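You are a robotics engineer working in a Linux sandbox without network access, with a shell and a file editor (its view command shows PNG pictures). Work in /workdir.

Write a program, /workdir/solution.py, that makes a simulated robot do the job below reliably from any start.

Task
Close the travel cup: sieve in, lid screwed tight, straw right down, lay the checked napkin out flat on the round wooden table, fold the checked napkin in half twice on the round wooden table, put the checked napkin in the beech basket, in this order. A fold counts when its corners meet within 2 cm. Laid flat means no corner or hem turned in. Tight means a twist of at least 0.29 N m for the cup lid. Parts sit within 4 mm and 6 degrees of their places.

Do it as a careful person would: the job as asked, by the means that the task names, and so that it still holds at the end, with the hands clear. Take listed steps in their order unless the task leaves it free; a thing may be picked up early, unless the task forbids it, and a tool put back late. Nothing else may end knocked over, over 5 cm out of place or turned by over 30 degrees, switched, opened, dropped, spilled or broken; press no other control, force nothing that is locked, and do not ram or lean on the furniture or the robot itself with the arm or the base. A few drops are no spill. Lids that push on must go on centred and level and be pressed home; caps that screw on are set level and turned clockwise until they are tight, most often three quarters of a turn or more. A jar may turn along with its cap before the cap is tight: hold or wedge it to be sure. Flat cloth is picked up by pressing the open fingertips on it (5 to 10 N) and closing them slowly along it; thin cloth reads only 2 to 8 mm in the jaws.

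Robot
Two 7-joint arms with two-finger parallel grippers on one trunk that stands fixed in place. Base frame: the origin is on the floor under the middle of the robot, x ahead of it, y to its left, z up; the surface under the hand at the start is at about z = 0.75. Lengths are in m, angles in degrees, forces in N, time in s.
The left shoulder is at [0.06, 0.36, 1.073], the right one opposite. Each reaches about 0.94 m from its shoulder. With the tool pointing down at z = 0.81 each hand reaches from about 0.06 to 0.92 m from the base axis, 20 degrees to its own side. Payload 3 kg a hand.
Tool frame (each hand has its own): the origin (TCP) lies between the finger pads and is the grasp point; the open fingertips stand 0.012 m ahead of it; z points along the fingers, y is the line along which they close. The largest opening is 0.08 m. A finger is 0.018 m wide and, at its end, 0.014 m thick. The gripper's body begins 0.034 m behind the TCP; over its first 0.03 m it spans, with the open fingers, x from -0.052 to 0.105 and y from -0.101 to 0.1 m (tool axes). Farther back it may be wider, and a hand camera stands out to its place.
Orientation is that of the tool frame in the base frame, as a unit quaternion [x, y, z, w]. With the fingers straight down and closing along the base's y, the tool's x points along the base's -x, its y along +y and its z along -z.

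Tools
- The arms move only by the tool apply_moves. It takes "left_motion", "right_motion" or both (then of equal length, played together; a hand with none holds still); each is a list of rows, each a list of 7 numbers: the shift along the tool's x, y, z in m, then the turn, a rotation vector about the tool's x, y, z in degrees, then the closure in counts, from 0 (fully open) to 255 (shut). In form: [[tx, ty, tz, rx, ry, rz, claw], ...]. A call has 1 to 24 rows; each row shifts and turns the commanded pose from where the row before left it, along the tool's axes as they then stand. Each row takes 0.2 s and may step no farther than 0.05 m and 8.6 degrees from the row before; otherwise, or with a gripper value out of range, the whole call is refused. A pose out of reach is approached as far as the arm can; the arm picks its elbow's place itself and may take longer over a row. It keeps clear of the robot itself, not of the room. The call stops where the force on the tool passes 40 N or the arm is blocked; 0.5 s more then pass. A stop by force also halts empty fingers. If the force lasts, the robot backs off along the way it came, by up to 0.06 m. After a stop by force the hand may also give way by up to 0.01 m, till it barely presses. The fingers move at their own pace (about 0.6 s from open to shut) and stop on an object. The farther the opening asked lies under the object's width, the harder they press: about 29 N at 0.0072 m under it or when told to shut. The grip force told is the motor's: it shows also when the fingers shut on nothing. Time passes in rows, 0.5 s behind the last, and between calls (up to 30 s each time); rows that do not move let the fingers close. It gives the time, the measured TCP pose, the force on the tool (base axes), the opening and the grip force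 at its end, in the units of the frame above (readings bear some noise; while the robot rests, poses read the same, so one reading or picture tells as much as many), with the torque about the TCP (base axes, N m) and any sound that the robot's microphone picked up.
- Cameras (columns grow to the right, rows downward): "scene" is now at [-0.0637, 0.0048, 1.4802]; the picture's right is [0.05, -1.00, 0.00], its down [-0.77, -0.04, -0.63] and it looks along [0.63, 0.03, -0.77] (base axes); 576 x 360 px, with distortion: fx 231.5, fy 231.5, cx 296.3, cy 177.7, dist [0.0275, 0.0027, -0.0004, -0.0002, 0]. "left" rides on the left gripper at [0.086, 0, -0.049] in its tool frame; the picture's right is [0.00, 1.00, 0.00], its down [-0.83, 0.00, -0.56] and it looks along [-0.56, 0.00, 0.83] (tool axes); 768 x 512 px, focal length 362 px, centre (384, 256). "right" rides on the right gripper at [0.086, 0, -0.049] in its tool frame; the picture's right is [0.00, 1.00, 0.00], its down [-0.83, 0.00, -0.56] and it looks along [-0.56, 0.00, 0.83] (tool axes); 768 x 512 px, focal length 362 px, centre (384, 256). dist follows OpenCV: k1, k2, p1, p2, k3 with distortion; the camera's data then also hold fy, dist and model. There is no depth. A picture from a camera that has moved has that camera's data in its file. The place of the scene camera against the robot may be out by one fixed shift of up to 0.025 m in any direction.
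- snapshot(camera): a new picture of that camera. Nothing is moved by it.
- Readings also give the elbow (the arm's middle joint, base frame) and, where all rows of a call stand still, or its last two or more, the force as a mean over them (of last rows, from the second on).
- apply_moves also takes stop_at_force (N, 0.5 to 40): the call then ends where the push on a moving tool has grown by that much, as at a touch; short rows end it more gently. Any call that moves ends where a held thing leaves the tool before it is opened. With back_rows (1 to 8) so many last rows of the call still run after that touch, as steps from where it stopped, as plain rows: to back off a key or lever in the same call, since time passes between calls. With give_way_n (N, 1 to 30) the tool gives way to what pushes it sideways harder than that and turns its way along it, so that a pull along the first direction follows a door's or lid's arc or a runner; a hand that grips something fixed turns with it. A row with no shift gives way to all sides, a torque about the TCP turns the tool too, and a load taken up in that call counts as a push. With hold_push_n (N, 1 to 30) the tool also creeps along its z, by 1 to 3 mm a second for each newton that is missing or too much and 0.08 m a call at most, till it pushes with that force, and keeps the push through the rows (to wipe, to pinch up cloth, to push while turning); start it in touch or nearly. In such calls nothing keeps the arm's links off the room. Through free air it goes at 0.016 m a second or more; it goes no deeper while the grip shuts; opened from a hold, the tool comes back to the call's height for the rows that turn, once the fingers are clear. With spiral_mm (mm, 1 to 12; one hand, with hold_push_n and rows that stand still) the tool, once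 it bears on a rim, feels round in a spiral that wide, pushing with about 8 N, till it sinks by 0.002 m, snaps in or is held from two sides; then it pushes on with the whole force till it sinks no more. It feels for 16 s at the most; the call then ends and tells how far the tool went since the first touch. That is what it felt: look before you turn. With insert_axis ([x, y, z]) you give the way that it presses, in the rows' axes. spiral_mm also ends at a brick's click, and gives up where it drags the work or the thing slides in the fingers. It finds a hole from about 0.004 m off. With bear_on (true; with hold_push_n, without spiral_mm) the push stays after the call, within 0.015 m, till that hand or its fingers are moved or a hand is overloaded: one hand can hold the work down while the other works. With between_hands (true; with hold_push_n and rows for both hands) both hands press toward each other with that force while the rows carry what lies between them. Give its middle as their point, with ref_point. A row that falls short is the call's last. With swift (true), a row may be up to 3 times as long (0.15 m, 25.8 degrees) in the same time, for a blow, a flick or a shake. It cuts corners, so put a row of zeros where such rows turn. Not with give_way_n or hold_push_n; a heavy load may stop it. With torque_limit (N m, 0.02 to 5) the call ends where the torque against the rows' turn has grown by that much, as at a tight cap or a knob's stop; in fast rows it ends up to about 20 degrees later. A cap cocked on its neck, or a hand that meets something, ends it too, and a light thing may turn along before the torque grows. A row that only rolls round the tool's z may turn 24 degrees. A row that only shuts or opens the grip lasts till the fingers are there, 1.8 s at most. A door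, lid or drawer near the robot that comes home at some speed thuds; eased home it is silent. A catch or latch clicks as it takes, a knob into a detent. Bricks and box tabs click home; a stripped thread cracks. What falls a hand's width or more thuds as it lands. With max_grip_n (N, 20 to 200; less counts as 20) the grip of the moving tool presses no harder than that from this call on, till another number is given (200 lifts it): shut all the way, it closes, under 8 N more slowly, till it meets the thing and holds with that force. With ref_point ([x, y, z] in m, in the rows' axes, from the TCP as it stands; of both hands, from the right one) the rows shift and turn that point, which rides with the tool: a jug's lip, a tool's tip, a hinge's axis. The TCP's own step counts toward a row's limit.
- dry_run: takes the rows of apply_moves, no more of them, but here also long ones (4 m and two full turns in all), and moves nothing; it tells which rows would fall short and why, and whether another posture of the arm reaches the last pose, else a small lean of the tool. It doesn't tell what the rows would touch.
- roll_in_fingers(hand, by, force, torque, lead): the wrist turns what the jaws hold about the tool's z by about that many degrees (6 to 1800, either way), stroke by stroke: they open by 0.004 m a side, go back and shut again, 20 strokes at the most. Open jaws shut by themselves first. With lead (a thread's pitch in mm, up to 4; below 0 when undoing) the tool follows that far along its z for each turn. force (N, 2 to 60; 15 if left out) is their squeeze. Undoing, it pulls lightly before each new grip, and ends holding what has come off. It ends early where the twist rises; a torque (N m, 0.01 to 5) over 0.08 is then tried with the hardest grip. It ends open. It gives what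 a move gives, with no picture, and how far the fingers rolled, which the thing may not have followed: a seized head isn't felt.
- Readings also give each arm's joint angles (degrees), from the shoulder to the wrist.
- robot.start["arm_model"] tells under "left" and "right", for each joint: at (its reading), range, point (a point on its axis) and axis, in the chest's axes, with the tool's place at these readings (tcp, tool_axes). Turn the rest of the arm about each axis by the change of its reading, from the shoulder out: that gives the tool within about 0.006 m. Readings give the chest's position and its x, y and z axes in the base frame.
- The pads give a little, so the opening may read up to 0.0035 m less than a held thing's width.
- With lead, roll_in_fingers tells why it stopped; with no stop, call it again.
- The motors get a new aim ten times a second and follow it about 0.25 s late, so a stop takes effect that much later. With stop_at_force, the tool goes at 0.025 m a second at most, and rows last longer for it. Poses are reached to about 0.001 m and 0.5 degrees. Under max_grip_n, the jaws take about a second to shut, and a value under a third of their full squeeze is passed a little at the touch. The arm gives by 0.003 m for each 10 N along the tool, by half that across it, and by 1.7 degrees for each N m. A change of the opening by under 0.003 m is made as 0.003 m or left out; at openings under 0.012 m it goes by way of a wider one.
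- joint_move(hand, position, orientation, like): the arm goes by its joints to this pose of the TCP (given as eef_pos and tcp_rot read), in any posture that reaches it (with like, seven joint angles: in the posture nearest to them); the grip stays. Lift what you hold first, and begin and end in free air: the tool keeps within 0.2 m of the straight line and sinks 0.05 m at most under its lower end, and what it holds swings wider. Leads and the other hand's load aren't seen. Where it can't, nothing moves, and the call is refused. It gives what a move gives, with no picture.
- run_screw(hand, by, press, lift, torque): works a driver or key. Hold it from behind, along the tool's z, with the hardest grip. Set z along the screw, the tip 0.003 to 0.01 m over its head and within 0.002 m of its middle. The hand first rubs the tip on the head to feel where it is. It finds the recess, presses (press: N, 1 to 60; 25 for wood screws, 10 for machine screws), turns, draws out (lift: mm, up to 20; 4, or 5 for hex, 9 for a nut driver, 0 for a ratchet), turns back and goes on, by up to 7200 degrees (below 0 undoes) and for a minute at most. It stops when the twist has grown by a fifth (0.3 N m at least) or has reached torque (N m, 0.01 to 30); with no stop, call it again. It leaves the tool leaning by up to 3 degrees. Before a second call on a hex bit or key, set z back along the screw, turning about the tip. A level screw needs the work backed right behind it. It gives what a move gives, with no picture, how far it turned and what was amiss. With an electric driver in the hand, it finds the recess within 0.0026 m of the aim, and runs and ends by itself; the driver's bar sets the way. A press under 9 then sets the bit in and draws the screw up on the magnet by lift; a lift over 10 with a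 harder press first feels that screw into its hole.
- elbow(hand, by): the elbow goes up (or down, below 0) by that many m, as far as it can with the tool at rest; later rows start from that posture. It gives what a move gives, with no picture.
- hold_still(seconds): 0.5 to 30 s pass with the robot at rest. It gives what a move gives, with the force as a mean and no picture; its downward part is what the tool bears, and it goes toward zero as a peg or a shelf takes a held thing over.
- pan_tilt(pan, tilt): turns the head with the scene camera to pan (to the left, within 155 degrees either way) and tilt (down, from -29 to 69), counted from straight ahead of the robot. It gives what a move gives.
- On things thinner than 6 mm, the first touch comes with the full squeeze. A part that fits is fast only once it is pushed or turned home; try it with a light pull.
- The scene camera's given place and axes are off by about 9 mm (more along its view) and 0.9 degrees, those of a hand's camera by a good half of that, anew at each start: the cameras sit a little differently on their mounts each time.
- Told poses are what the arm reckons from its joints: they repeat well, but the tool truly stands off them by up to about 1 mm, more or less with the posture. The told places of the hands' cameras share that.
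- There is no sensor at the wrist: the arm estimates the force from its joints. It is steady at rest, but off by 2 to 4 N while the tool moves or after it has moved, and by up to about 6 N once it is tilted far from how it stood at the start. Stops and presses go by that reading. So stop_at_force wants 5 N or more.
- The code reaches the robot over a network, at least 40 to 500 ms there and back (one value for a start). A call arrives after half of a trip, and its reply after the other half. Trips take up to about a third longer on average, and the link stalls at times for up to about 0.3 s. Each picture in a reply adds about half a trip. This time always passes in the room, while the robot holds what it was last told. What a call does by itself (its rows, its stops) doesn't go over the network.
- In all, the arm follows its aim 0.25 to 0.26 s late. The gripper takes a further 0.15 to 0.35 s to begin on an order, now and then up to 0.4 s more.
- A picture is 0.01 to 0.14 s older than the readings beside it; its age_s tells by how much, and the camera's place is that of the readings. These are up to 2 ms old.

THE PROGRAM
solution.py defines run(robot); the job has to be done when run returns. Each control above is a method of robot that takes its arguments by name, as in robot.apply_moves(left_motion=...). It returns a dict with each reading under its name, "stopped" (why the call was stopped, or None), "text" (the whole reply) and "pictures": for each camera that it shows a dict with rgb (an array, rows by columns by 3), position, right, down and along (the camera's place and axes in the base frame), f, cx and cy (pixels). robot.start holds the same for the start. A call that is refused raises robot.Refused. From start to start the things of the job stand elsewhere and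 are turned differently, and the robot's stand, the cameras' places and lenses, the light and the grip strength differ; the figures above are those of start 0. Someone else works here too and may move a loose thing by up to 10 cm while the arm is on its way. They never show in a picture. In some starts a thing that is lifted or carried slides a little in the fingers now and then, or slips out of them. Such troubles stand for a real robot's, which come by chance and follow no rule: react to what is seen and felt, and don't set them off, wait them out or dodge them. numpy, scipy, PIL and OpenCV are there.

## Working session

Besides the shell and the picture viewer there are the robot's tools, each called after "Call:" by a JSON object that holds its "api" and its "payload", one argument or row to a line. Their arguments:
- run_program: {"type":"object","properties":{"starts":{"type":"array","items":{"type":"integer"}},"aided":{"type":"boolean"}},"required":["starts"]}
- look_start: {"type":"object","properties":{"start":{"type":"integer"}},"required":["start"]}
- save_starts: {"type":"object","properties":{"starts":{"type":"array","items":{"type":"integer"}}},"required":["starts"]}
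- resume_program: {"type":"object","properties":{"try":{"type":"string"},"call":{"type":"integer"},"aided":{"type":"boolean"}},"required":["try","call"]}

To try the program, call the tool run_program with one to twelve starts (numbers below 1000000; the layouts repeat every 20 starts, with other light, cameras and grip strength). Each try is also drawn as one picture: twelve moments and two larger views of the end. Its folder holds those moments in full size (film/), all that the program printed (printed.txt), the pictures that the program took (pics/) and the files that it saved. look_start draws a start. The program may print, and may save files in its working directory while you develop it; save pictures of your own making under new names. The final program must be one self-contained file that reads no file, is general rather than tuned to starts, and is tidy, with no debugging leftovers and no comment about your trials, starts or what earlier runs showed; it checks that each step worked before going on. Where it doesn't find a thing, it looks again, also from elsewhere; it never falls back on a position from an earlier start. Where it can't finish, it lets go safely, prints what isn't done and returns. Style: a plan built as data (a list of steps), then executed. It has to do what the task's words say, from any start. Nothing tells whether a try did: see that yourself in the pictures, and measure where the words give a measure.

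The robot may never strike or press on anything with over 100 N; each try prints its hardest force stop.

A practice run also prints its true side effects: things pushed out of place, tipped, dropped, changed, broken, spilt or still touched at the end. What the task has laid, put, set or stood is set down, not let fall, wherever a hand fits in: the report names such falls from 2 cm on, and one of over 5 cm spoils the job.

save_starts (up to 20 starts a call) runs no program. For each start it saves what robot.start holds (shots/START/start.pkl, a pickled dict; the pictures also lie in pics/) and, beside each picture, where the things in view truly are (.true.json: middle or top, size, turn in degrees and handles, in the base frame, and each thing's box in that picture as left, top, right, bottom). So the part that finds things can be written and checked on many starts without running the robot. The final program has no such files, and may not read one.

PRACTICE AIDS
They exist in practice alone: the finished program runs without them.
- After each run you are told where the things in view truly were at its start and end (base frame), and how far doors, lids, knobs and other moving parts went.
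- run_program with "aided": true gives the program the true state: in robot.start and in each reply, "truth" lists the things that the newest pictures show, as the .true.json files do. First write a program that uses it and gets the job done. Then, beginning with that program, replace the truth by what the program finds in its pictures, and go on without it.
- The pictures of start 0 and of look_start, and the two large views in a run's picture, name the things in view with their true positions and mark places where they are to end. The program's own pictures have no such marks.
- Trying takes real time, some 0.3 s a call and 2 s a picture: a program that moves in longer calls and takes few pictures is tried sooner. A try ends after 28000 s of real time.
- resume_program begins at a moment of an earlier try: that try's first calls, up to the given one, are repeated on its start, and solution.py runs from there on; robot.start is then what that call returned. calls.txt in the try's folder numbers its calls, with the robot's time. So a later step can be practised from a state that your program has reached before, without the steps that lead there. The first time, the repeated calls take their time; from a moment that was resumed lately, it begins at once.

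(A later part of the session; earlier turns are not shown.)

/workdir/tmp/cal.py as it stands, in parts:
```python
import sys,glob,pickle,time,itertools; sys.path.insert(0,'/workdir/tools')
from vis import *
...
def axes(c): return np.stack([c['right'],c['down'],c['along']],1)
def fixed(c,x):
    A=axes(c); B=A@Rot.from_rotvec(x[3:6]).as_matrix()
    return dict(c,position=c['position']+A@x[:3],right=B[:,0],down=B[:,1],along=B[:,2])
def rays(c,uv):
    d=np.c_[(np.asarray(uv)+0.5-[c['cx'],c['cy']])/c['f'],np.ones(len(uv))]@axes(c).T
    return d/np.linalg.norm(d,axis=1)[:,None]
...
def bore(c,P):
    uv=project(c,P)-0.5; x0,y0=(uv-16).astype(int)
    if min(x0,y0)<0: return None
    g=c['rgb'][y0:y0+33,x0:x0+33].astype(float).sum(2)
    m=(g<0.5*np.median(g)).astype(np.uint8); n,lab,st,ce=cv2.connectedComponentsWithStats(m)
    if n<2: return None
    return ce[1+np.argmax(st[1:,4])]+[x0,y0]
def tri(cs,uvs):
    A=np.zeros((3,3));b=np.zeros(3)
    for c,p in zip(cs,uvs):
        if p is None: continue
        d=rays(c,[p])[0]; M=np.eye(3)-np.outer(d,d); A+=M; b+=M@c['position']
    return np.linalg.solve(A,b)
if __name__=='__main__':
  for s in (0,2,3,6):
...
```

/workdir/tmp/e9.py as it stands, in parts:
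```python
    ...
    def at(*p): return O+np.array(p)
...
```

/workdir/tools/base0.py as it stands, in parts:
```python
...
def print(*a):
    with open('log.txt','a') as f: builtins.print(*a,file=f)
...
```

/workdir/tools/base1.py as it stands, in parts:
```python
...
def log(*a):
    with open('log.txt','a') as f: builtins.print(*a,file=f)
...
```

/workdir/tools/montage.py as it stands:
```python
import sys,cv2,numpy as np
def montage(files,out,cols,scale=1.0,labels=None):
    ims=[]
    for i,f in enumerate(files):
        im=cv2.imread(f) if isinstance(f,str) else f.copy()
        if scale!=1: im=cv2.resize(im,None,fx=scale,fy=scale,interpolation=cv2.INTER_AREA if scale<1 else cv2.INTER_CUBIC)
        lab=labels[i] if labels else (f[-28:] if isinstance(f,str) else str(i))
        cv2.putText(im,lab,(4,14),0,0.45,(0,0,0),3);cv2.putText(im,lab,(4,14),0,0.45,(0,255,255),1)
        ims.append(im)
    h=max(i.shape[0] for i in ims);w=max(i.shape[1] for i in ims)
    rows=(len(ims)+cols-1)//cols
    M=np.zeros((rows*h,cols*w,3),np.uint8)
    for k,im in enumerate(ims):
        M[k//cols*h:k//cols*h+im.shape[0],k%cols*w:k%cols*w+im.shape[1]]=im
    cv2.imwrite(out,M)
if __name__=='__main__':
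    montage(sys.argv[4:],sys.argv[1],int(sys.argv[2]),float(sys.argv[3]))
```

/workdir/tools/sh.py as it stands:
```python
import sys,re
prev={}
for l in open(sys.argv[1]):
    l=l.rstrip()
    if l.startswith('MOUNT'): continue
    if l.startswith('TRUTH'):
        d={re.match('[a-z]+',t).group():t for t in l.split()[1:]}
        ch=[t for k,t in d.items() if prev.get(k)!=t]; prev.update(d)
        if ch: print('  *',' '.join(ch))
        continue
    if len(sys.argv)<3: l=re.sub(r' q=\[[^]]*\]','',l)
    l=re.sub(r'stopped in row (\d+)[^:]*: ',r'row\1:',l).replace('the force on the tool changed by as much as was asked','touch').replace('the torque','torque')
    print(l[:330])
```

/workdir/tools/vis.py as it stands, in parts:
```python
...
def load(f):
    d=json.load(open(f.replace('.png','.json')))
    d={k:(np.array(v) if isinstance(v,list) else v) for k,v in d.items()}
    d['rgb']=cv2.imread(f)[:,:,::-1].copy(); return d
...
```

```bash
cd /workdir && python3 tools/sh.py runs/009_start0/log.txt q | grep -A200 " l .*az=-10" | cut -c1-215 | sed -n '1,9p;24,48p'; grep -h "torque grew" -A3 runs/009_start{2,1,15}/log.txt | grep -v MOUNT | sed 's/ e=.*F=/ F=/; s/ q=.*//; s/TRUTH.*lid/lid/; s/tray.*//' | tr '\n' '|' | cut -c1-2500; echo; grep MOUNT runs/009_start0/log.txt | cut -c1-62 | sed -n '1,10p'; python3 tools/sh.py runs/009_start1/log.txt | grep -B2 "\* cup" | head -12;  python3 tools/sh.py runs/009_start2/log.txt | grep -B3 -A2 "w=0.0512"
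```

```text
t=63.0 l [0.5408,-0.1269,0.8173] az=-10 e=[0.7,0.9,-0.7][0.3,0.2,0.6] F=[0.5,-0.4,-2.5] T=0.06 w=0.08 g=0.1 q=[35,51,23,112,-142,85,-26]
t=66.5 l [0.6096,-0.1387,0.8181] az=-10 e=[0.6,1.3,0.1][0.1,0.1,0.4] F=[-0.1,-0.5,-1.9] T=0.03 w=0.08 g=0.1 q=[32,55,21,100,-146,78,-29]
t=68.3 l [0.6096,-0.1389,0.8185] az=-10 e=[0.6,1.1,0.5][0.1,0.1,0.4] F=[0.0,-0.8,-1.7] T=0.05 w=0.052 g=28.5 q=[32,55,21,100,-146,78,-29]
  * cup[610,-139,814]t0y-90 lid[610,-139,886]t0y-54
t=69.3 r [0.6093,-0.139,0.894] az=380 e=[-0.7,0.0,0.2][0.3,0.0,-0.1] F=[-0.4,-0.9,-1.5] T=-0.05 w=0.0798 g=0.1 q=[-10,25,33,117,-20,43,-165]
t=71.0 r [0.6096,-0.1391,0.894] az=380 e=[-0.4,-0.1,0.2][0.1,0.0,0.0] F=[-0.9,-0.3,0.2] T=-0.02 w=0.06 g=29.1 q=[-10,25,33,117,-20,43,-165]
t=75.5 r [0.6095,-0.139,0.8935] az=320 e=[-0.5,0.0,0.4][0.1,0.0,-0.3] F=[0.3,-4.2,-0.1] T=0.09 w=0.06 g=29.3 q=[0,23,23,118,-14,42,-109]
t=75.5 l [0.6094,-0.1389,0.8186] az=-10  F=[0.7,2.4,-1.4] T=-0.08 w=0.052 g=28.8 q=[32,55,21,100,-146,78,-28]
  * lid[610,-139,885]t0y-114
t=99.5 r [0.61,-0.1393,0.8942] az=380 e=[0.0,-0.3,-0.1][0.1,0.1,-0.1] F=[-0.6,-0.3,0.4] T=-0.09 w=0.06 g=29.1 q=[-10,25,33,117,-20,43,-165]
t=106.0 r [0.6102,-0.1397,0.8944] az=320 e=[0.2,-0.7,0.8][0.1,0.0,-0.3] F=[-0.4,-1.3,0.5] T=-0.02 w=0.06 g=29.3 q=[0,23,23,118,-14,42,-109]
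t=106.0 l [0.6099,-0.1391,0.819] az=-10  F=[-0.7,-0.4,1.3] T=0.0 w=0.052 g=28.9 q=[33,55,20,100,-146,78,-29]
  * cup[610,-140,815]t0y-90 lid[610,-139,884]t0y66
t=108.0 r [0.6101,-0.1398,0.8943] az=320 e=[0.1,-0.8,0.7][0.1,0.0,-0.3] F=[-0.5,-1.1,0.2] T=0.01 w=0.08 g=0.1 q=[0,23,23,118,-14,42,-109]
t=109.3 r [0.6097,-0.1391,0.895] az=381 e=[-0.3,-0.1,0.6][0.5,-0.2,-0.2] F=[-0.6,-1.0,0.2] T=-0.03 w=0.08 g=0.0 q=[-10,25,33,117,-20,43,-165]
t=111.2 r [0.6098,-0.1395,0.8951] az=380 e=[-0.2,-0.5,0.7][0.1,-0.2,-0.2] F=[-0.9,-0.5,0.5] T=-0.03 w=0.0598 g=29.1 q=[-10,25,33,117,-20,43,-165]
t=114.5 r [0.6097,-0.1394,0.8949] az=361 e=[-0.3,-0.4,1.2][41.5,-0.2,-0.1] F=[-0.9,-0.3,-0.6] T=-0.1 w=0.0598 g=28.9 q=[-8,24,30,117,-18,43,-148] row7:torque grew by the amount asked
t=114.5 l [0.6098,-0.1388,0.8183] az=-10  F=[0.1,-1.2,-1.7] T=0.18 w=0.052 g=28.6 q=[32,55,20,100,-146,77,-28] row7:torque grew by the amount asked
  * cup[610,-139,814]t0y-90 lid[610,-139,883]t0y47
t=115.7 r [0.6096,-0.1395,0.8949] az=361 e=[-0.1,-0.1,0.0][7.4,-0.0,0.0] F=[0.3,-0.8,0.4] T=0.02 w=0.0598 g=29.1 q=[-7,24,30,117,-18,43,-147] row3:torque grew by the amount asked
t=115.7 l [0.6097,-0.1389,0.8184] az=-11  F=[0.8,0.0,-2.7] T=0.05 w=0.052 g=28.2 q=[32,55,20,100,-147,77,-28] row3:torque grew by the amount asked
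  * cup[610,-139,814]t0y-91
t=116.9 r [0.6097,-0.1396,0.8949] az=360 e=[0.1,-0.1,0.0][7.4,-0.0,0.0] F=[0.1,-1.7,-0.1] T=-0.02 w=0.0598 g=29.0 q=[-7,24,30,117,-18,43,-146] row3:torque grew by the amount asked
t=116.9 l [0.6096,-0.1391,0.8184] az=-11  F=[0.3,-0.4,-2.5] T=0.0 w=0.052 g=29.2 q=[32,55,20,101,-147,77,-28] row3:torque grew by the amount asked
  * cup[610,-140,814]t0y-91 lid[610,-139,883]t0y46
t=118.1 r [0.6097,-0.1395,0.8949] az=360 e=[0.0,0.1,0.0][0.0,0.0,0.0] F=[0.0,-1.5,-0.1] T=0.01 w=0.0798 g=0.1 q=[-7,24,30,117,-18,43,-146]
t=119.3 r [0.6099,-0.1398,0.9995] az=360 e=[0.2,-0.2,-0.5][0.0,0.0,0.0] F=[-0.2,-0.5,-0.4] T=0.02 w=0.0798 g=0.0 q=[-11,14,34,114,-10,55,-152]
t=120.4 l [0.6095,-0.1391,0.8184] az=-11 e=[0.5,0.9,0.4][-1.2,-0.3,-1.7] F=[-0.2,-0.5,-2.3] T=-0.02 w=0.08 g=0.0 q=[32,55,20,101,-147,77,-28]
t=123.0 l [0.4816,-0.1168,0.8887] az=-11 e=[0.6,0.6,0.7][0.0,0.0,0.0] F=[1.1,-0.4,-2.8] T=-0.12 w=0.08 g=0.1 q=[34,36,27,126,-136,86,-26]
  * sieve[609,-140,869]t0y-88 lid[610,-140,883]t0y46
GRASP straw 0.05606207063836401 200.0 [-0. -0.]
t=128.3 r [0.7108,-0.0555,0.9655] az=200 e=[-0.2,0.5,-0.5][-0.2,-0.2,-0.0] F=[-0.1,-0.8,-0.8] T=0.06 w=0.0398 g=0.0 q=[19,36,8,82,-6,62,8]
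t=130.6 r [0.7113,-0.0557,0.9247] az=200 e=[0.3,0.3,-0.3][0.0,-0.1,-0.0] F=[-0.2,-1.4,0.6] T=0.16 w=0.0398 g=0.1 q=[19,39,8,83,-6,58,8]
t=132.8 r [0.7113,-0.0557,0.9249] az=200 e=[0.3,0.3,-0.1][0.0,-0.1,-0.0] F=[-0.3,-1.4,0.8] T=0.16 w=0.0074 g=23.4 q=[19,39,8,83,-6,58,8]
t=124.1 r [0.61,-0.1396,0.8913] az=361 F=[0.6,-1.3,-0.1] T=-0.03 w=0.0598 g=35.4|t=124.1 l [0.6102,-0.1395,0.818] az=-11  F=[0.7,3.5,0.3] T=-0.1 w=0.0521 g=35.4|lid[610,-140,883]t0y47 |t=125.2 r [0.6099,-0.1397,0.8913] az=360 F=[0.1,-1.5,-1.0] T=-0.13 w=0.0598 g=36.2|t=125.2 l [0.6102,-0.1396,0.818] az=-11  F=[0.9,3.9,0.8] T=-0.17 w=0.0521 g=35.9|lid[610,-140,883]t0y47 |t=126.2 r [0.6099,-0.1397,0.8913] az=360 F=[-0.1,-1.0,-0.4] T=-0.3 w=0.0598 g=36.3|t=126.2 l [0.6102,-0.1396,0.818] az=-12  F=[1.7,4.0,0.9] T=-0.31 w=0.0521 g=35.7|lid[610,-140,883]t0y46 |t=127.5 r [0.6099,-0.1397,0.8913] az=360 F=[-0.2,-1.4,-0.4] T=-0.33 w=0.0797 g=0.1|--|t=120.4 r [0.661,-0.0396,0.8919] az=360 F=[1.5,0.9,1.0] T=-0.2 w=0.0605 g=29.4|t=120.4 l [0.6611,-0.0406,0.8182] az=-10  F=[-3.1,1.3,-0.7] T=0.05 w=0.0518 g=29.6|lid[611,-140,883]t0y51 |t=121.8 r [0.661,-0.0397,0.8919] az=360 F=[1.2,-0.1,0.8] T=0.02 w=0.0605 g=30.3|t=121.8 l [0.6611,-0.0408,0.8181] az=-11  F=[-3.5,1.8,-1.4] T=-0.03 w=0.0518 g=29.5|lid[611,-140,883]t0y51 |t=123.2 r [0.661,-0.0399,0.8919] az=359 F=[0.5,-0.1,1.1] T=0.03 w=0.0605 g=30.1|t=123.2 l [0.661,-0.0411,0.8181] az=-11  F=[-4.5,1.4,-1.4] T=-0.03 w=0.0518 g=29.3|lid[611,-140,883]t0y50 |t=124.7 r [0.661,-0.0399,0.8919] az=359 F=[0.5,-0.1,1.0] T=0.02 w=0.0799 g=0.1|--|t=135.5 r [0.711,-0.1411,0.8923] az=356 F=[-0.1,-0.1,0.1] T=-0.14 w=0.0601 g=36.2|t=135.5 l [0.7118,-0.1402,0.8177] az=-10  F=[1.9,-0.2,-1.6] T=0.42 w=0.0518 g=35.5|lid[611,-141,883]t0y46 |t=137.2 r [0.711,-0.141,0.8923] az=355 F=[0.5,0.3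,-0.1] T=-0.01 w=0.0601 g=36.3|t=137.2 l [0.7118,-0.1402,0.8177] az=-11  F=[1.7,-0.6,-2.0] T=0.25 w=0.0518 g=35.8|lid[611,-141,883]t0y45 |t=138.8 r [0.7109,-0.1413,0.8923] az=355 F=[0.2,0.0,1.8] T=-0.04 w=0.0601 g=36.1|t=138.8 l [0.7115,-0.1405,0.8176] az=-11  F=[1.8,-0.8,-1.9] T=0.3 w=0.0518 g=36.1|lid[611,-141,883]t0y45 |t=140.4 r [0.7109,-0.1412,0.8923] az=355 F=[0.1,-0.1,1.7] T=-0.06 w=0.0799 g=0.0|

MOUNT [ 0.0866 -0.0003 -0.0494] [-0.5637  0.0007  0.826 ] [0.6
MOUNT [ 0.0859 -0.0005 -0.049 ] [-0.5637 -0.0014  0.826 ] [0.6
MOUNT [ 0.0863  0.0002 -0.0494] [-0.5616 -0.0028  0.8274] [0.5
MOUNT [ 0.0862 -0.     -0.049 ] [-0.5621 -0.0004  0.8272] [0.5
MOUNT [ 0.0866  0.0001 -0.0492] [-0.5626 -0.003   0.8268] [0.5
MOUNT [ 0.086   0.0004 -0.0493] [-0.561  -0.0002  0.8279] [0.6
MOUNT [ 0.0859  0.0004 -0.0492] [-0.5593  0.0015  0.829 ] [0.5
MOUNT [ 0.0858 -0.0001 -0.0493] [-0.5605  0.0008  0.8283] [0.6
MOUNT [ 0.0858  0.0004 -0.049 ] [-0.5613  0.0024  0.8276] [0.7
MOUNT [ 0.086   0.0007 -0.0489] [-0.561   0.001   0.8278] [0.7
  * cup[611,-141,814]t0y-90 sieve[708,-143,773]t0y-90 straw[711,-56,849]t0y-90 lid[611,-54,774]t0y-90 tray[656,-101,772]t0y-90
--
t=72.9 l [0.661,-0.0406,0.8179] az=-10 e=[0.0,0.4,-0.1][0.3,0.1,0.4] F=[-3.3,2.2,-1.5] T=-0.07 w=0.0799 g=0.0
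t=75.4 l [0.6611,-0.0407,0.818] az=-10 e=[0.1,0.3,0.0][0.3,0.1,0.4] F=[-3.3,2.3,-1.7] T=-0.06 w=0.0522 g=30.5
  * cup[611,-140,814]t0y-90 sieve[611,-139,869]t0y-90 lid[611,-140,886]t0y-50
--
t=103.7 r [0.6603,-0.0394,0.8914] az=320 e=[-0.7,0.6,1.5][0.2,-0.1,-0.3] F=[1.7,0.9,0.7] T=0.01 w=0.0598 g=30.1
t=103.7 l [0.661,-0.0404,0.8181] az=-10  F=[-3.2,1.5,1.2] T=0.05 w=0.0518 g=29.5
  * cup[611,-139,814]t0y-90 lid[611,-140,884]t0y131
--
t=113.0 r [0.6612,-0.0402,0.891] az=320 e=[0.2,-0.2,0.3][0.0,-0.2,-0.2] F=[0.7,1.7,1.0] T=0.13 w=0.0601 g=30.1
t=113.0 l [0.6613,-0.0407,0.8182] az=-10  F=[-2.5,1.3,0.4] T=-0.03 w=0.0518 g=29.4
t=21.2 r [0.7081,-0.1428,0.9512] az=320 e=[0.1,0.2,1.2][-0.3,0.2,-0.2] F=[-0.9,-0.5,1.1] T=-0.19 w=0.0701 g=0.1
t=22.6 r [0.7079,-0.1428,0.8198] az=320 e=[-0.1,0.2,1.8][-0.2,0.2,-0.2] F=[0.2,-2.0,1.4] T=0.05 w=0.0701 g=0.0
t=24.4 r [0.7082,-0.143,0.7927] az=320 e=[0.3,-0.2,-0.8][-0.2,0.2,-0.2] F=[0.8,-0.4,0.3] T=-0.04 w=0.0701 g=0.1
t=26.5 r [0.7081,-0.143,0.7927] az=320 e=[0.2,-0.2,-0.8][-0.2,0.2,-0.2] F=[0.7,-0.4,0.3] T=-0.04 w=0.0512 g=18.0
t=27.6 r [0.7081,-0.143,0.7928] az=320 e=[0.2,-0.2,-0.7][-0.2,0.2,-0.2] F=[0.7,-0.4,0.2] T=-0.04 w=0.0701 g=0.1
t=29.2 r [0.7068,-0.1425,0.9687] az=320 e=[-1.1,0.3,-1.3][-0.2,0.2,-0.2] F=[0.5,0.1,-0.5] T=-0.02 w=0.0701 g=0.1
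```

View /workdir/runs/009_start1/film.png

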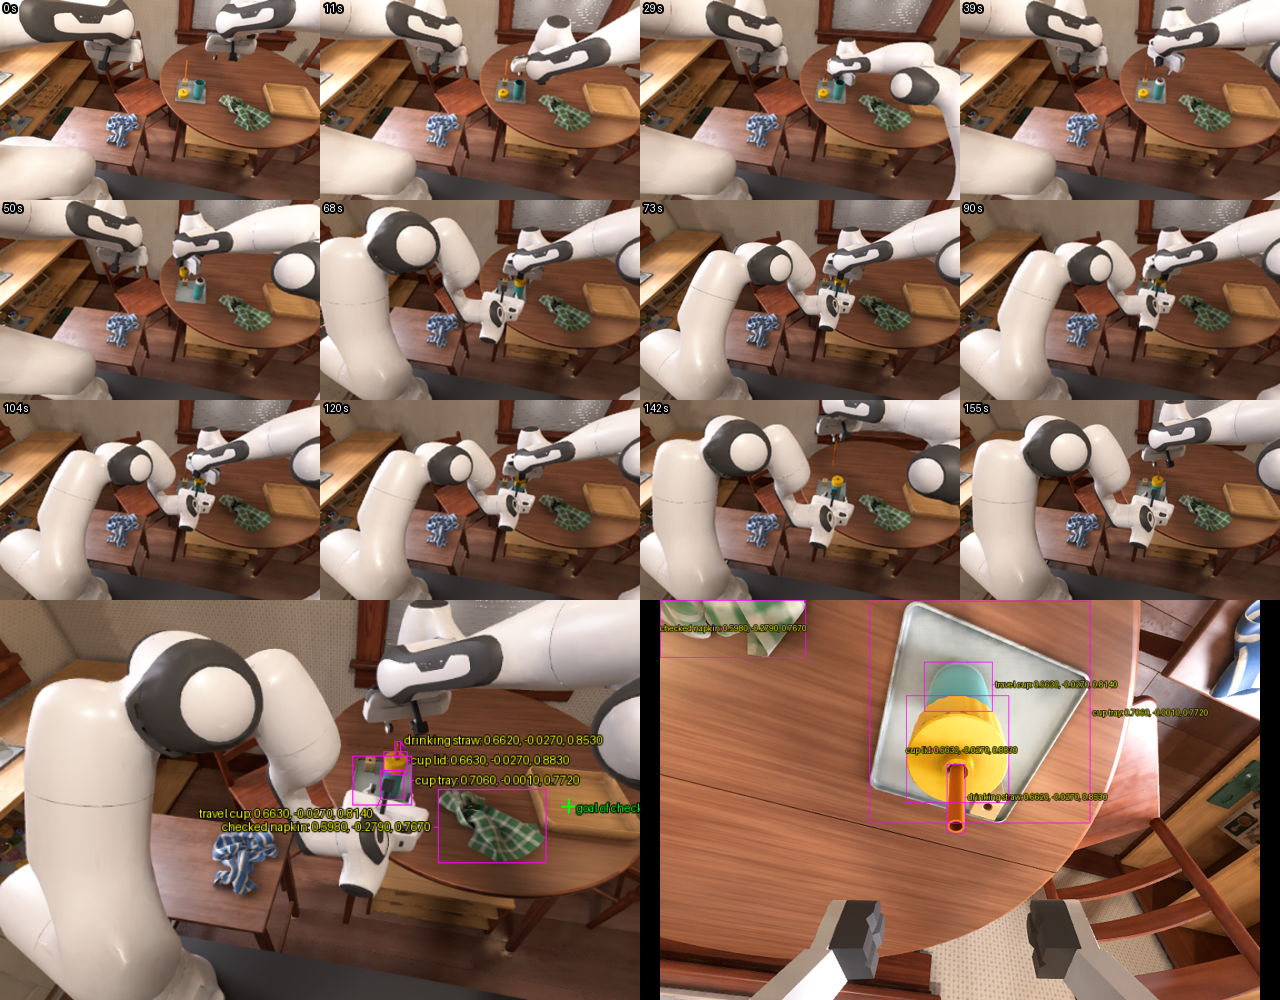

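```bash
cd /workdir && python3 tools/sh.py runs/009_start1/log.txt | tail -22 | cut -c1-170 | head -14; cat > tmp/cal2.py <<'EOF'
import sys,glob,re,time,itertools; sys.path.insert(0,'/workdir/tools'); sys.path.insert(0,'/workdir/tmp')
from vis import *
from cal import axes,fixed,rays,bore,tri
from scipy.spatial.transform import Rotation as Rot
from scipy.optimize import least_squares
from scipy.sparse import coo_matrix
from scipy.sparse.csgraph import connected_components
def tracks(cs):
    sift=cv2.SIFT_create(2500,contrastThreshold=0.008,edgeThreshold=20,enable_precise_upscale=True)
    F=[]
    for c in cs:
        k,d=sift.detectAndCompute(cv2.cvtColor(c['rgb'],cv2.COLOR_RGB2GRAY),None); F.append((np.array([p.pt for p in k]),np.sqrt(d/d.sum(1)[:,None])))
    first=np.cumsum([0]+[len(f[0]) for f in F]); links=[]
    for i,j in itertools.combinations(range(len(cs)),2):
        m=np.array([(p.queryIdx,p.trainIdx) for p,q in cv2.BFMatcher().knnMatch(F[i][1],F[j][1],k=2) if p.distance<0.8*q.distance])
        a,b=F[i][0][m[:,0]],F[j][0][m[:,1]]
        t=cs[j]['position']-cs[i]['position']; p,q=rays(cs[i],a),rays(cs[j],b); n,k=np.cross(t,p),np.cross(t,q)
        ok=(np.abs((n*q).sum(1))/np.sqrt((n*n).sum(1)+(k*k).sum(1))<0.05)&(np.linalg.norm(a-b,axis=1)>5)&((n*np.cross(p,q)).sum(1)<0)
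        links.append(m[ok]+[first[i],first[j]])
    L=np.vstack(links); lab=connected_components(coo_matrix((np.ones(len(L)),L.T),shape=(first[-1],)*2),directed=False)[1]
    view=np.repeat(np.arange(len(cs)),np.diff(first)); uv=np.vstack([f[0] for f in F])
    cnt=np.bincount(lab); uniq=np.bincount(np.unique(lab*len(cs)+view)//len(cs))
    ok=((cnt>=2)&(cnt==uniq))[lab]
    return view[ok],np.unique(lab[ok],return_inverse=True)[1],uv[ok]
def calibrate(cs,T,loose=False):
    view,lab,uv=T; N=len(cs)
    P0=np.array([c['position'] for c in cs]); A0=np.array([axes(c) for c in cs])
    xy=(uv+0.5-[384,256])/362.5
    def miss(x,view,lab,xy):
        X=x[:6]+(x[6:].reshape(N,6) if len(x)>6 else np.zeros((N,6)))
        P=(P0+np.einsum('nij,nj->ni',A0,X[:,:3]))[view]; A=(A0@Rot.from_rotvec(X[:,3:]).as_matrix())[view]
        d=np.einsum('nij,nj->ni',A,np.c_[xy,np.ones(len(xy))]); d/=np.linalg.norm(d,axis=1)[:,None]
        M=np.eye(3)-d[:,:,None]*d[:,None,:]; S=np.zeros((lab.max()+1,3,3))+1e-9*np.eye(3); b=np.zeros((lab.max()+1,3))
        np.add.at(S,lab,M); np.add.at(b,lab,np.einsum('nij,nj->ni',M,P))
        Q=np.einsum('nji,nj->ni',A,np.linalg.solve(S,b[...,None])[...,0][lab]-P)
        return 362.5*(Q[:,:2]/Q[:,2:]-xy)
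    x=np.zeros(6); prior=np.array([0.005]*3+[0.01]*3)
    for gate in (20,4,2):
        e=np.linalg.norm(miss(x,view,lab,xy),axis=1); worst=np.zeros(lab.max()+1); np.maximum.at(worst,lab,e); k=(worst<gate)[lab]
        if gate==2 and loose: x=np.r_[x,np.zeros(6*N)]; prior=np.r_[prior,np.tile([0.0004]*3+[0.0015]*3,N)]
        r=least_squares(lambda x:np.r_[miss(x,view[k],lab[k],xy[k]).ravel(),0.5*x/prior],x,loss='soft_l1' if gate==2 else 'cauchy',f_scale=gate/4,x_scale=prior,max_nfev=15); x=r.x
    sd=np.sqrt(np.diag(np.linalg.inv(r.jac.T@r.jac)))*0.5
    return x,k.sum(),np.median(np.abs(r.fun[:-len(x)])),sd[:6]
def fromtcp(c,p,q):
    R=Rot.from_quat(q).as_matrix(); return dict(c,position=p+R@[0.086,0,-0.049],right=R[:,1],down=R@[-0.827,0,-0.5622],along=R@[-0.5622,0,0.827])
if __name__=='__main__':
  for s,O in ((0,(0,0,0)),(2,(0,0,0)),(1,(.05,.1,0)),(15,(.1,0,0))):
    cs=[load(f) for f in sorted(glob.glob(f'runs/009_start{s}/pics/*_right.png'))[1:9]]
    ps=[[np.array(eval(x)) for x in re.findall(r'\[[^]]*,[^]]*\]',l)] for l in open(f'runs/009_start{s}/log.txt') if l.startswith('MOUNT')]
    t=time.time(); T=tracks(cs); print(s,len(T[0]),round(time.time()-t,1))
    for name,v,loose in (('told',cs,0),('tcp ',[fromtcp(c,*p) for c,p in zip(cs,ps)],0),('toldL',cs,1)):
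        t=time.time(); x,n,e,sd=calibrate(v,T,loose); v=[fixed(c,x) for c in v]
        P=np.array([.611,-.054,.794])+O; uv=[bore(c,P) if i in(0,3,5) else None for i,c in enumerate(v)]; Q=tri(v,uv)
        print('  ',name,np.round(x[:6]*1000,1),n,round(e,3),np.round(sd*1000,2),'lid',np.round((Q-P)*1000,1),round(time.time()-t,1),np.round(x[6:].reshape(-1,6).std(0)*1000,2) if loose else '')
EOF
python3 tmp/cal2.py
```

```text
t=123.2 l [0.661,-0.0411,0.8181] az=-11  F=[-4.5,1.4,-1.4] T=-0.03 w=0.0518 g=29.3 row3:torque grew by the amount asked
  * cup[611,-140,814]t0y-91 sieve[611,-140,870]t0y-91 lid[611,-140,883]t0y50
t=124.7 r [0.661,-0.0399,0.8919] az=359 e=[0.0,0.0,0.0][0.0,0.0,0.0] F=[0.5,-0.1,1.0] T=0.02 w=0.0799 g=0.1
t=125.9 r [0.6604,-0.0397,1.0002] az=359 e=[-0.6,0.2,0.2][0.1,0.0,0.0] F=[1.8,-0.1,-1.0] T=-0.01 w=0.0799 g=0.0
t=127.2 l [0.661,-0.0411,0.8181] az=-11 e=[0.0,-0.1,0.1][-1.0,-0.1,-1.6] F=[-4.5,1.4,-1.5] T=-0.03 w=0.0799 g=0.2
t=128.8 l [0.5326,-0.0183,0.8876] az=-11 e=[-0.4,0.1,-0.4][0.0,-0.2,0.0] F=[-4.0,0.6,-0.9] T=0.06 w=0.0799 g=0.0
  * cup[613,-127,814]t0y-92 sieve[613,-127,869]t0y-91 lid[613,-127,883]t0y49
GRASP straw 0.04860818994406651 200.0 [3.7588 1.3681]
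t=134.3 r [0.7602,0.0448,0.9664] az=200 e=[-0.8,0.8,0.4][0.2,-0.2,-0.0] F=[-0.7,1.2,0.9] T=0.07 w=0.04 g=0.0
t=136.8 r [0.7604,0.0445,0.9254] az=200 e=[-0.6,0.5,0.4][0.3,-0.2,-0.0] F=[0.6,1.5,1.2] T=0.06 w=0.04 g=0.0
t=139.4 r [0.7603,0.0445,0.9255] az=200 e=[-0.7,0.5,0.5][0.3,-0.2,-0.0] F=[0.7,1.5,1.1] T=0.05 w=0.0072 g=25.3
t=140.7 r [0.761,0.0443,0.9699] az=200 e=[0.0,0.3,-0.1][0.3,-0.2,-0.0] F=[0.9,1.0,-0.4] T=-0.01 w=0.0072 g=25.1
t=142.3 r [0.7116,0.0086,1.0996] az=200 e=[-0.4,0.1,-0.4][0.3,-0.2,-0.0] F=[2.2,1.6,-0.8] T=-0.04 w=0.0072 g=25.4
  * straw[662,-92,1024]t0y-90
0 44 1.9
   told [  1.2  38.2  46.5  30.8 -39.2  -1. ] 12 0.058 [ 3.23 11.48  8.13 14.33  2.57  4.08] lid [ -6.9 -14.2  36.3] 0.0 
   tcp  [  0.8  36.7  47.4  32.8 -39.7  -2.5] 12 0.025 [ 3.26 11.45  8.03 14.49  2.57  4.12] lid [ -7.8 -14.1  35.4] 0.0 
   toldL [  2.2  42.3  43.2  24.9 -38.2  -0.3] 12 0.055 [ 3.67 13.76 10.42 17.7   3.65  5.31] lid [ 18.4 -79.6 264.7] 0.1 [0.04 0.04 0.02 0.21 0.24 0.09]
2 42 1.9Traceback (most recent call last):
  File "/workdir/tmp/cal2.py", line 53, in <module>
    P=np.array([.611,-.054,.794])+O; uv=[bore(c,P) if i in(0,3,5) else None for i,c in enumerate(v)]; Q=tri(v,uv)
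                                                                                                        ~~~^^^^^^
  File "/workdir/tmp/cal.py", line 47, in tri
    return np.linalg.solve(A,b)
           ~~~~~~~~~~~~~~~^^^^^
    r = gufunc(a, b, signature=signature)
    raise LinAlgError("Singular matrix")
numpy.linalg.LinAlgError: Singular matrix
```

```bash
cd /workdir && sed -i 's/((n\*np.cross(p,q)).sum(1)<0)/((n*np.cross(p,q)).sum(1)>0)/' tmp/cal2.py && python3 tmp/cal2.py
```

```text
0 1730 2.0
   told [  5.5   2.2  -5.9   6.8 -10.1  22.5] 1033 0.395 [0.12 0.32 0.33 0.55 0.43 0.42] lid [ 0.2 -0.6 -6.9] 0.1 
   tcp  [ 5.2  1.7 -5.1  6.9 -8.9 20.1] 1069 0.265 [0.11 0.29 0.31 0.54 0.36 0.4 ] lid [ 0.3 -0.4 -7.2] 0.1 
   toldL [ 4.8 -0.2 -3.3  6.5 -7.  15.7] 1033 0.132 [0.35 0.92 1.24 1.05 1.68 1.88] lid [ -0.   -0.7 -10.4] 0.3 [0.33 0.35 0.31 0.87 2.12 1.95]
2 2099 2.0
   told [-0.8  0.5  0.1  4.3 -0.8  0.5] 1369 0.219 [0.08 0.19 0.23 0.3  0.26 0.33] lid [-0.3  1.6 -9.5] 0.1 
   tcp  [-1.2  0.6 -0.2  2.5 -0.3  1.5] 1383 0.171 [0.06 0.17 0.22 0.27 0.23 0.29] lid [ 0.1  0.1 -7.5] 0.1 
   toldL [-0.8  0.9 -0.2  3.7 -0.9  0.3] 1369 0.136 [0.34 0.91 1.32 0.98 1.55 1.83] lid [-0.3  1.4 -8.4] 0.4 [0.24 0.24 0.4  0.67 1.28 0.81]
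1 2090 2.0
   told [ 1.5 -0.7  3.2 -2.  -0.5  2. ] 1433 0.155 [0.09 0.22 0.23 0.41 0.27 0.3 ] lid [ -1.4   0.3 -10.9] 0.1 
   tcp  [ 2.1 -0.8  5.4 -2.7 -3.5  6.7] 1425 0.179 [0.09 0.22 0.23 0.41 0.28 0.3 ] lid [-0.5 -1.4 -9.6] 0.1 
   toldL [ 1.4  0.3  2.9 -0.5 -0.4  0.1] 1433 0.138 [0.33 0.78 1.11 0.94 1.51 1.79] lid [ -1.5   0.2 -10. ] 0.4 [0.3  0.32 0.2  0.55 1.09 1.16]
15 1832 2.0
   told [-3.2  0.8 -3.2  5.9 -2.1  1.5] 1231 0.133 [0.09 0.21 0.24 0.38 0.28 0.33] lid [ 0.2 -0.6 -9.5] 0.1 
   tcp  [-4.1  2.9 -5.7  6.2  0.6 -1.2] 1171 0.245 [0.11 0.27 0.34 0.4  0.35 0.42] lid [-0.4 -1.3 -7.4] 0.1 
   toldL [-3.5  1.1 -3.5  5.7 -1.2  1.1] 1231 0.113 [0.33 0.88 1.26 0.96 1.47 1.87] lid [ 0.2 -0.6 -9.1] 0.3 [0.15 0.3  0.37 0.68 0.68 1.33]
```

```bash
cd /workdir && ls runs/009_start15/pics/*.png | xargs -n1 basename | tr '\n' ' '; python3 - <<'EOF'
import sys; sys.path.insert(0,'tools')
from vis import *
fs=sorted(glob.glob('runs/009_start15/pics/*_right.png'))
L=sorted(glob.glob('runs/009_start15/pics/*_left.png'))
pick=fs[9:22]+[L[1]]+fs[-7:]+[L[-1]]
pick=pick[:12]+[L[1],fs[-9]]+fs[-7:-2]+[L[-1]]
montage(pick,'tmp/m.png',5,0.4)
EOF
```

```text
000_left.png 000_right.png 000_scene.png 003_right.png 006_right.png 008_right.png 011_right.png 013_right.png 016_right.png 018_right.png 020_right.png 023_right.png 025_right.png 028_right.png 033_right.png 035_right.png 037_right.png 042_right.png 044_right.png 047_right.png 049_right.png 054_right.png 057_right.png 059_right.png 063_right.png 069_left.png 072_left.png 073_scene.png 075_right.png 081_right.png 087_right.png 094_right.png 100_right.png 106_right.png 108_right.png 110_right.png 116_right.png 119_right.png 121_right.png 126_right.png 128_right.png 130_right.png 131_left.png 136_right.png 
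```

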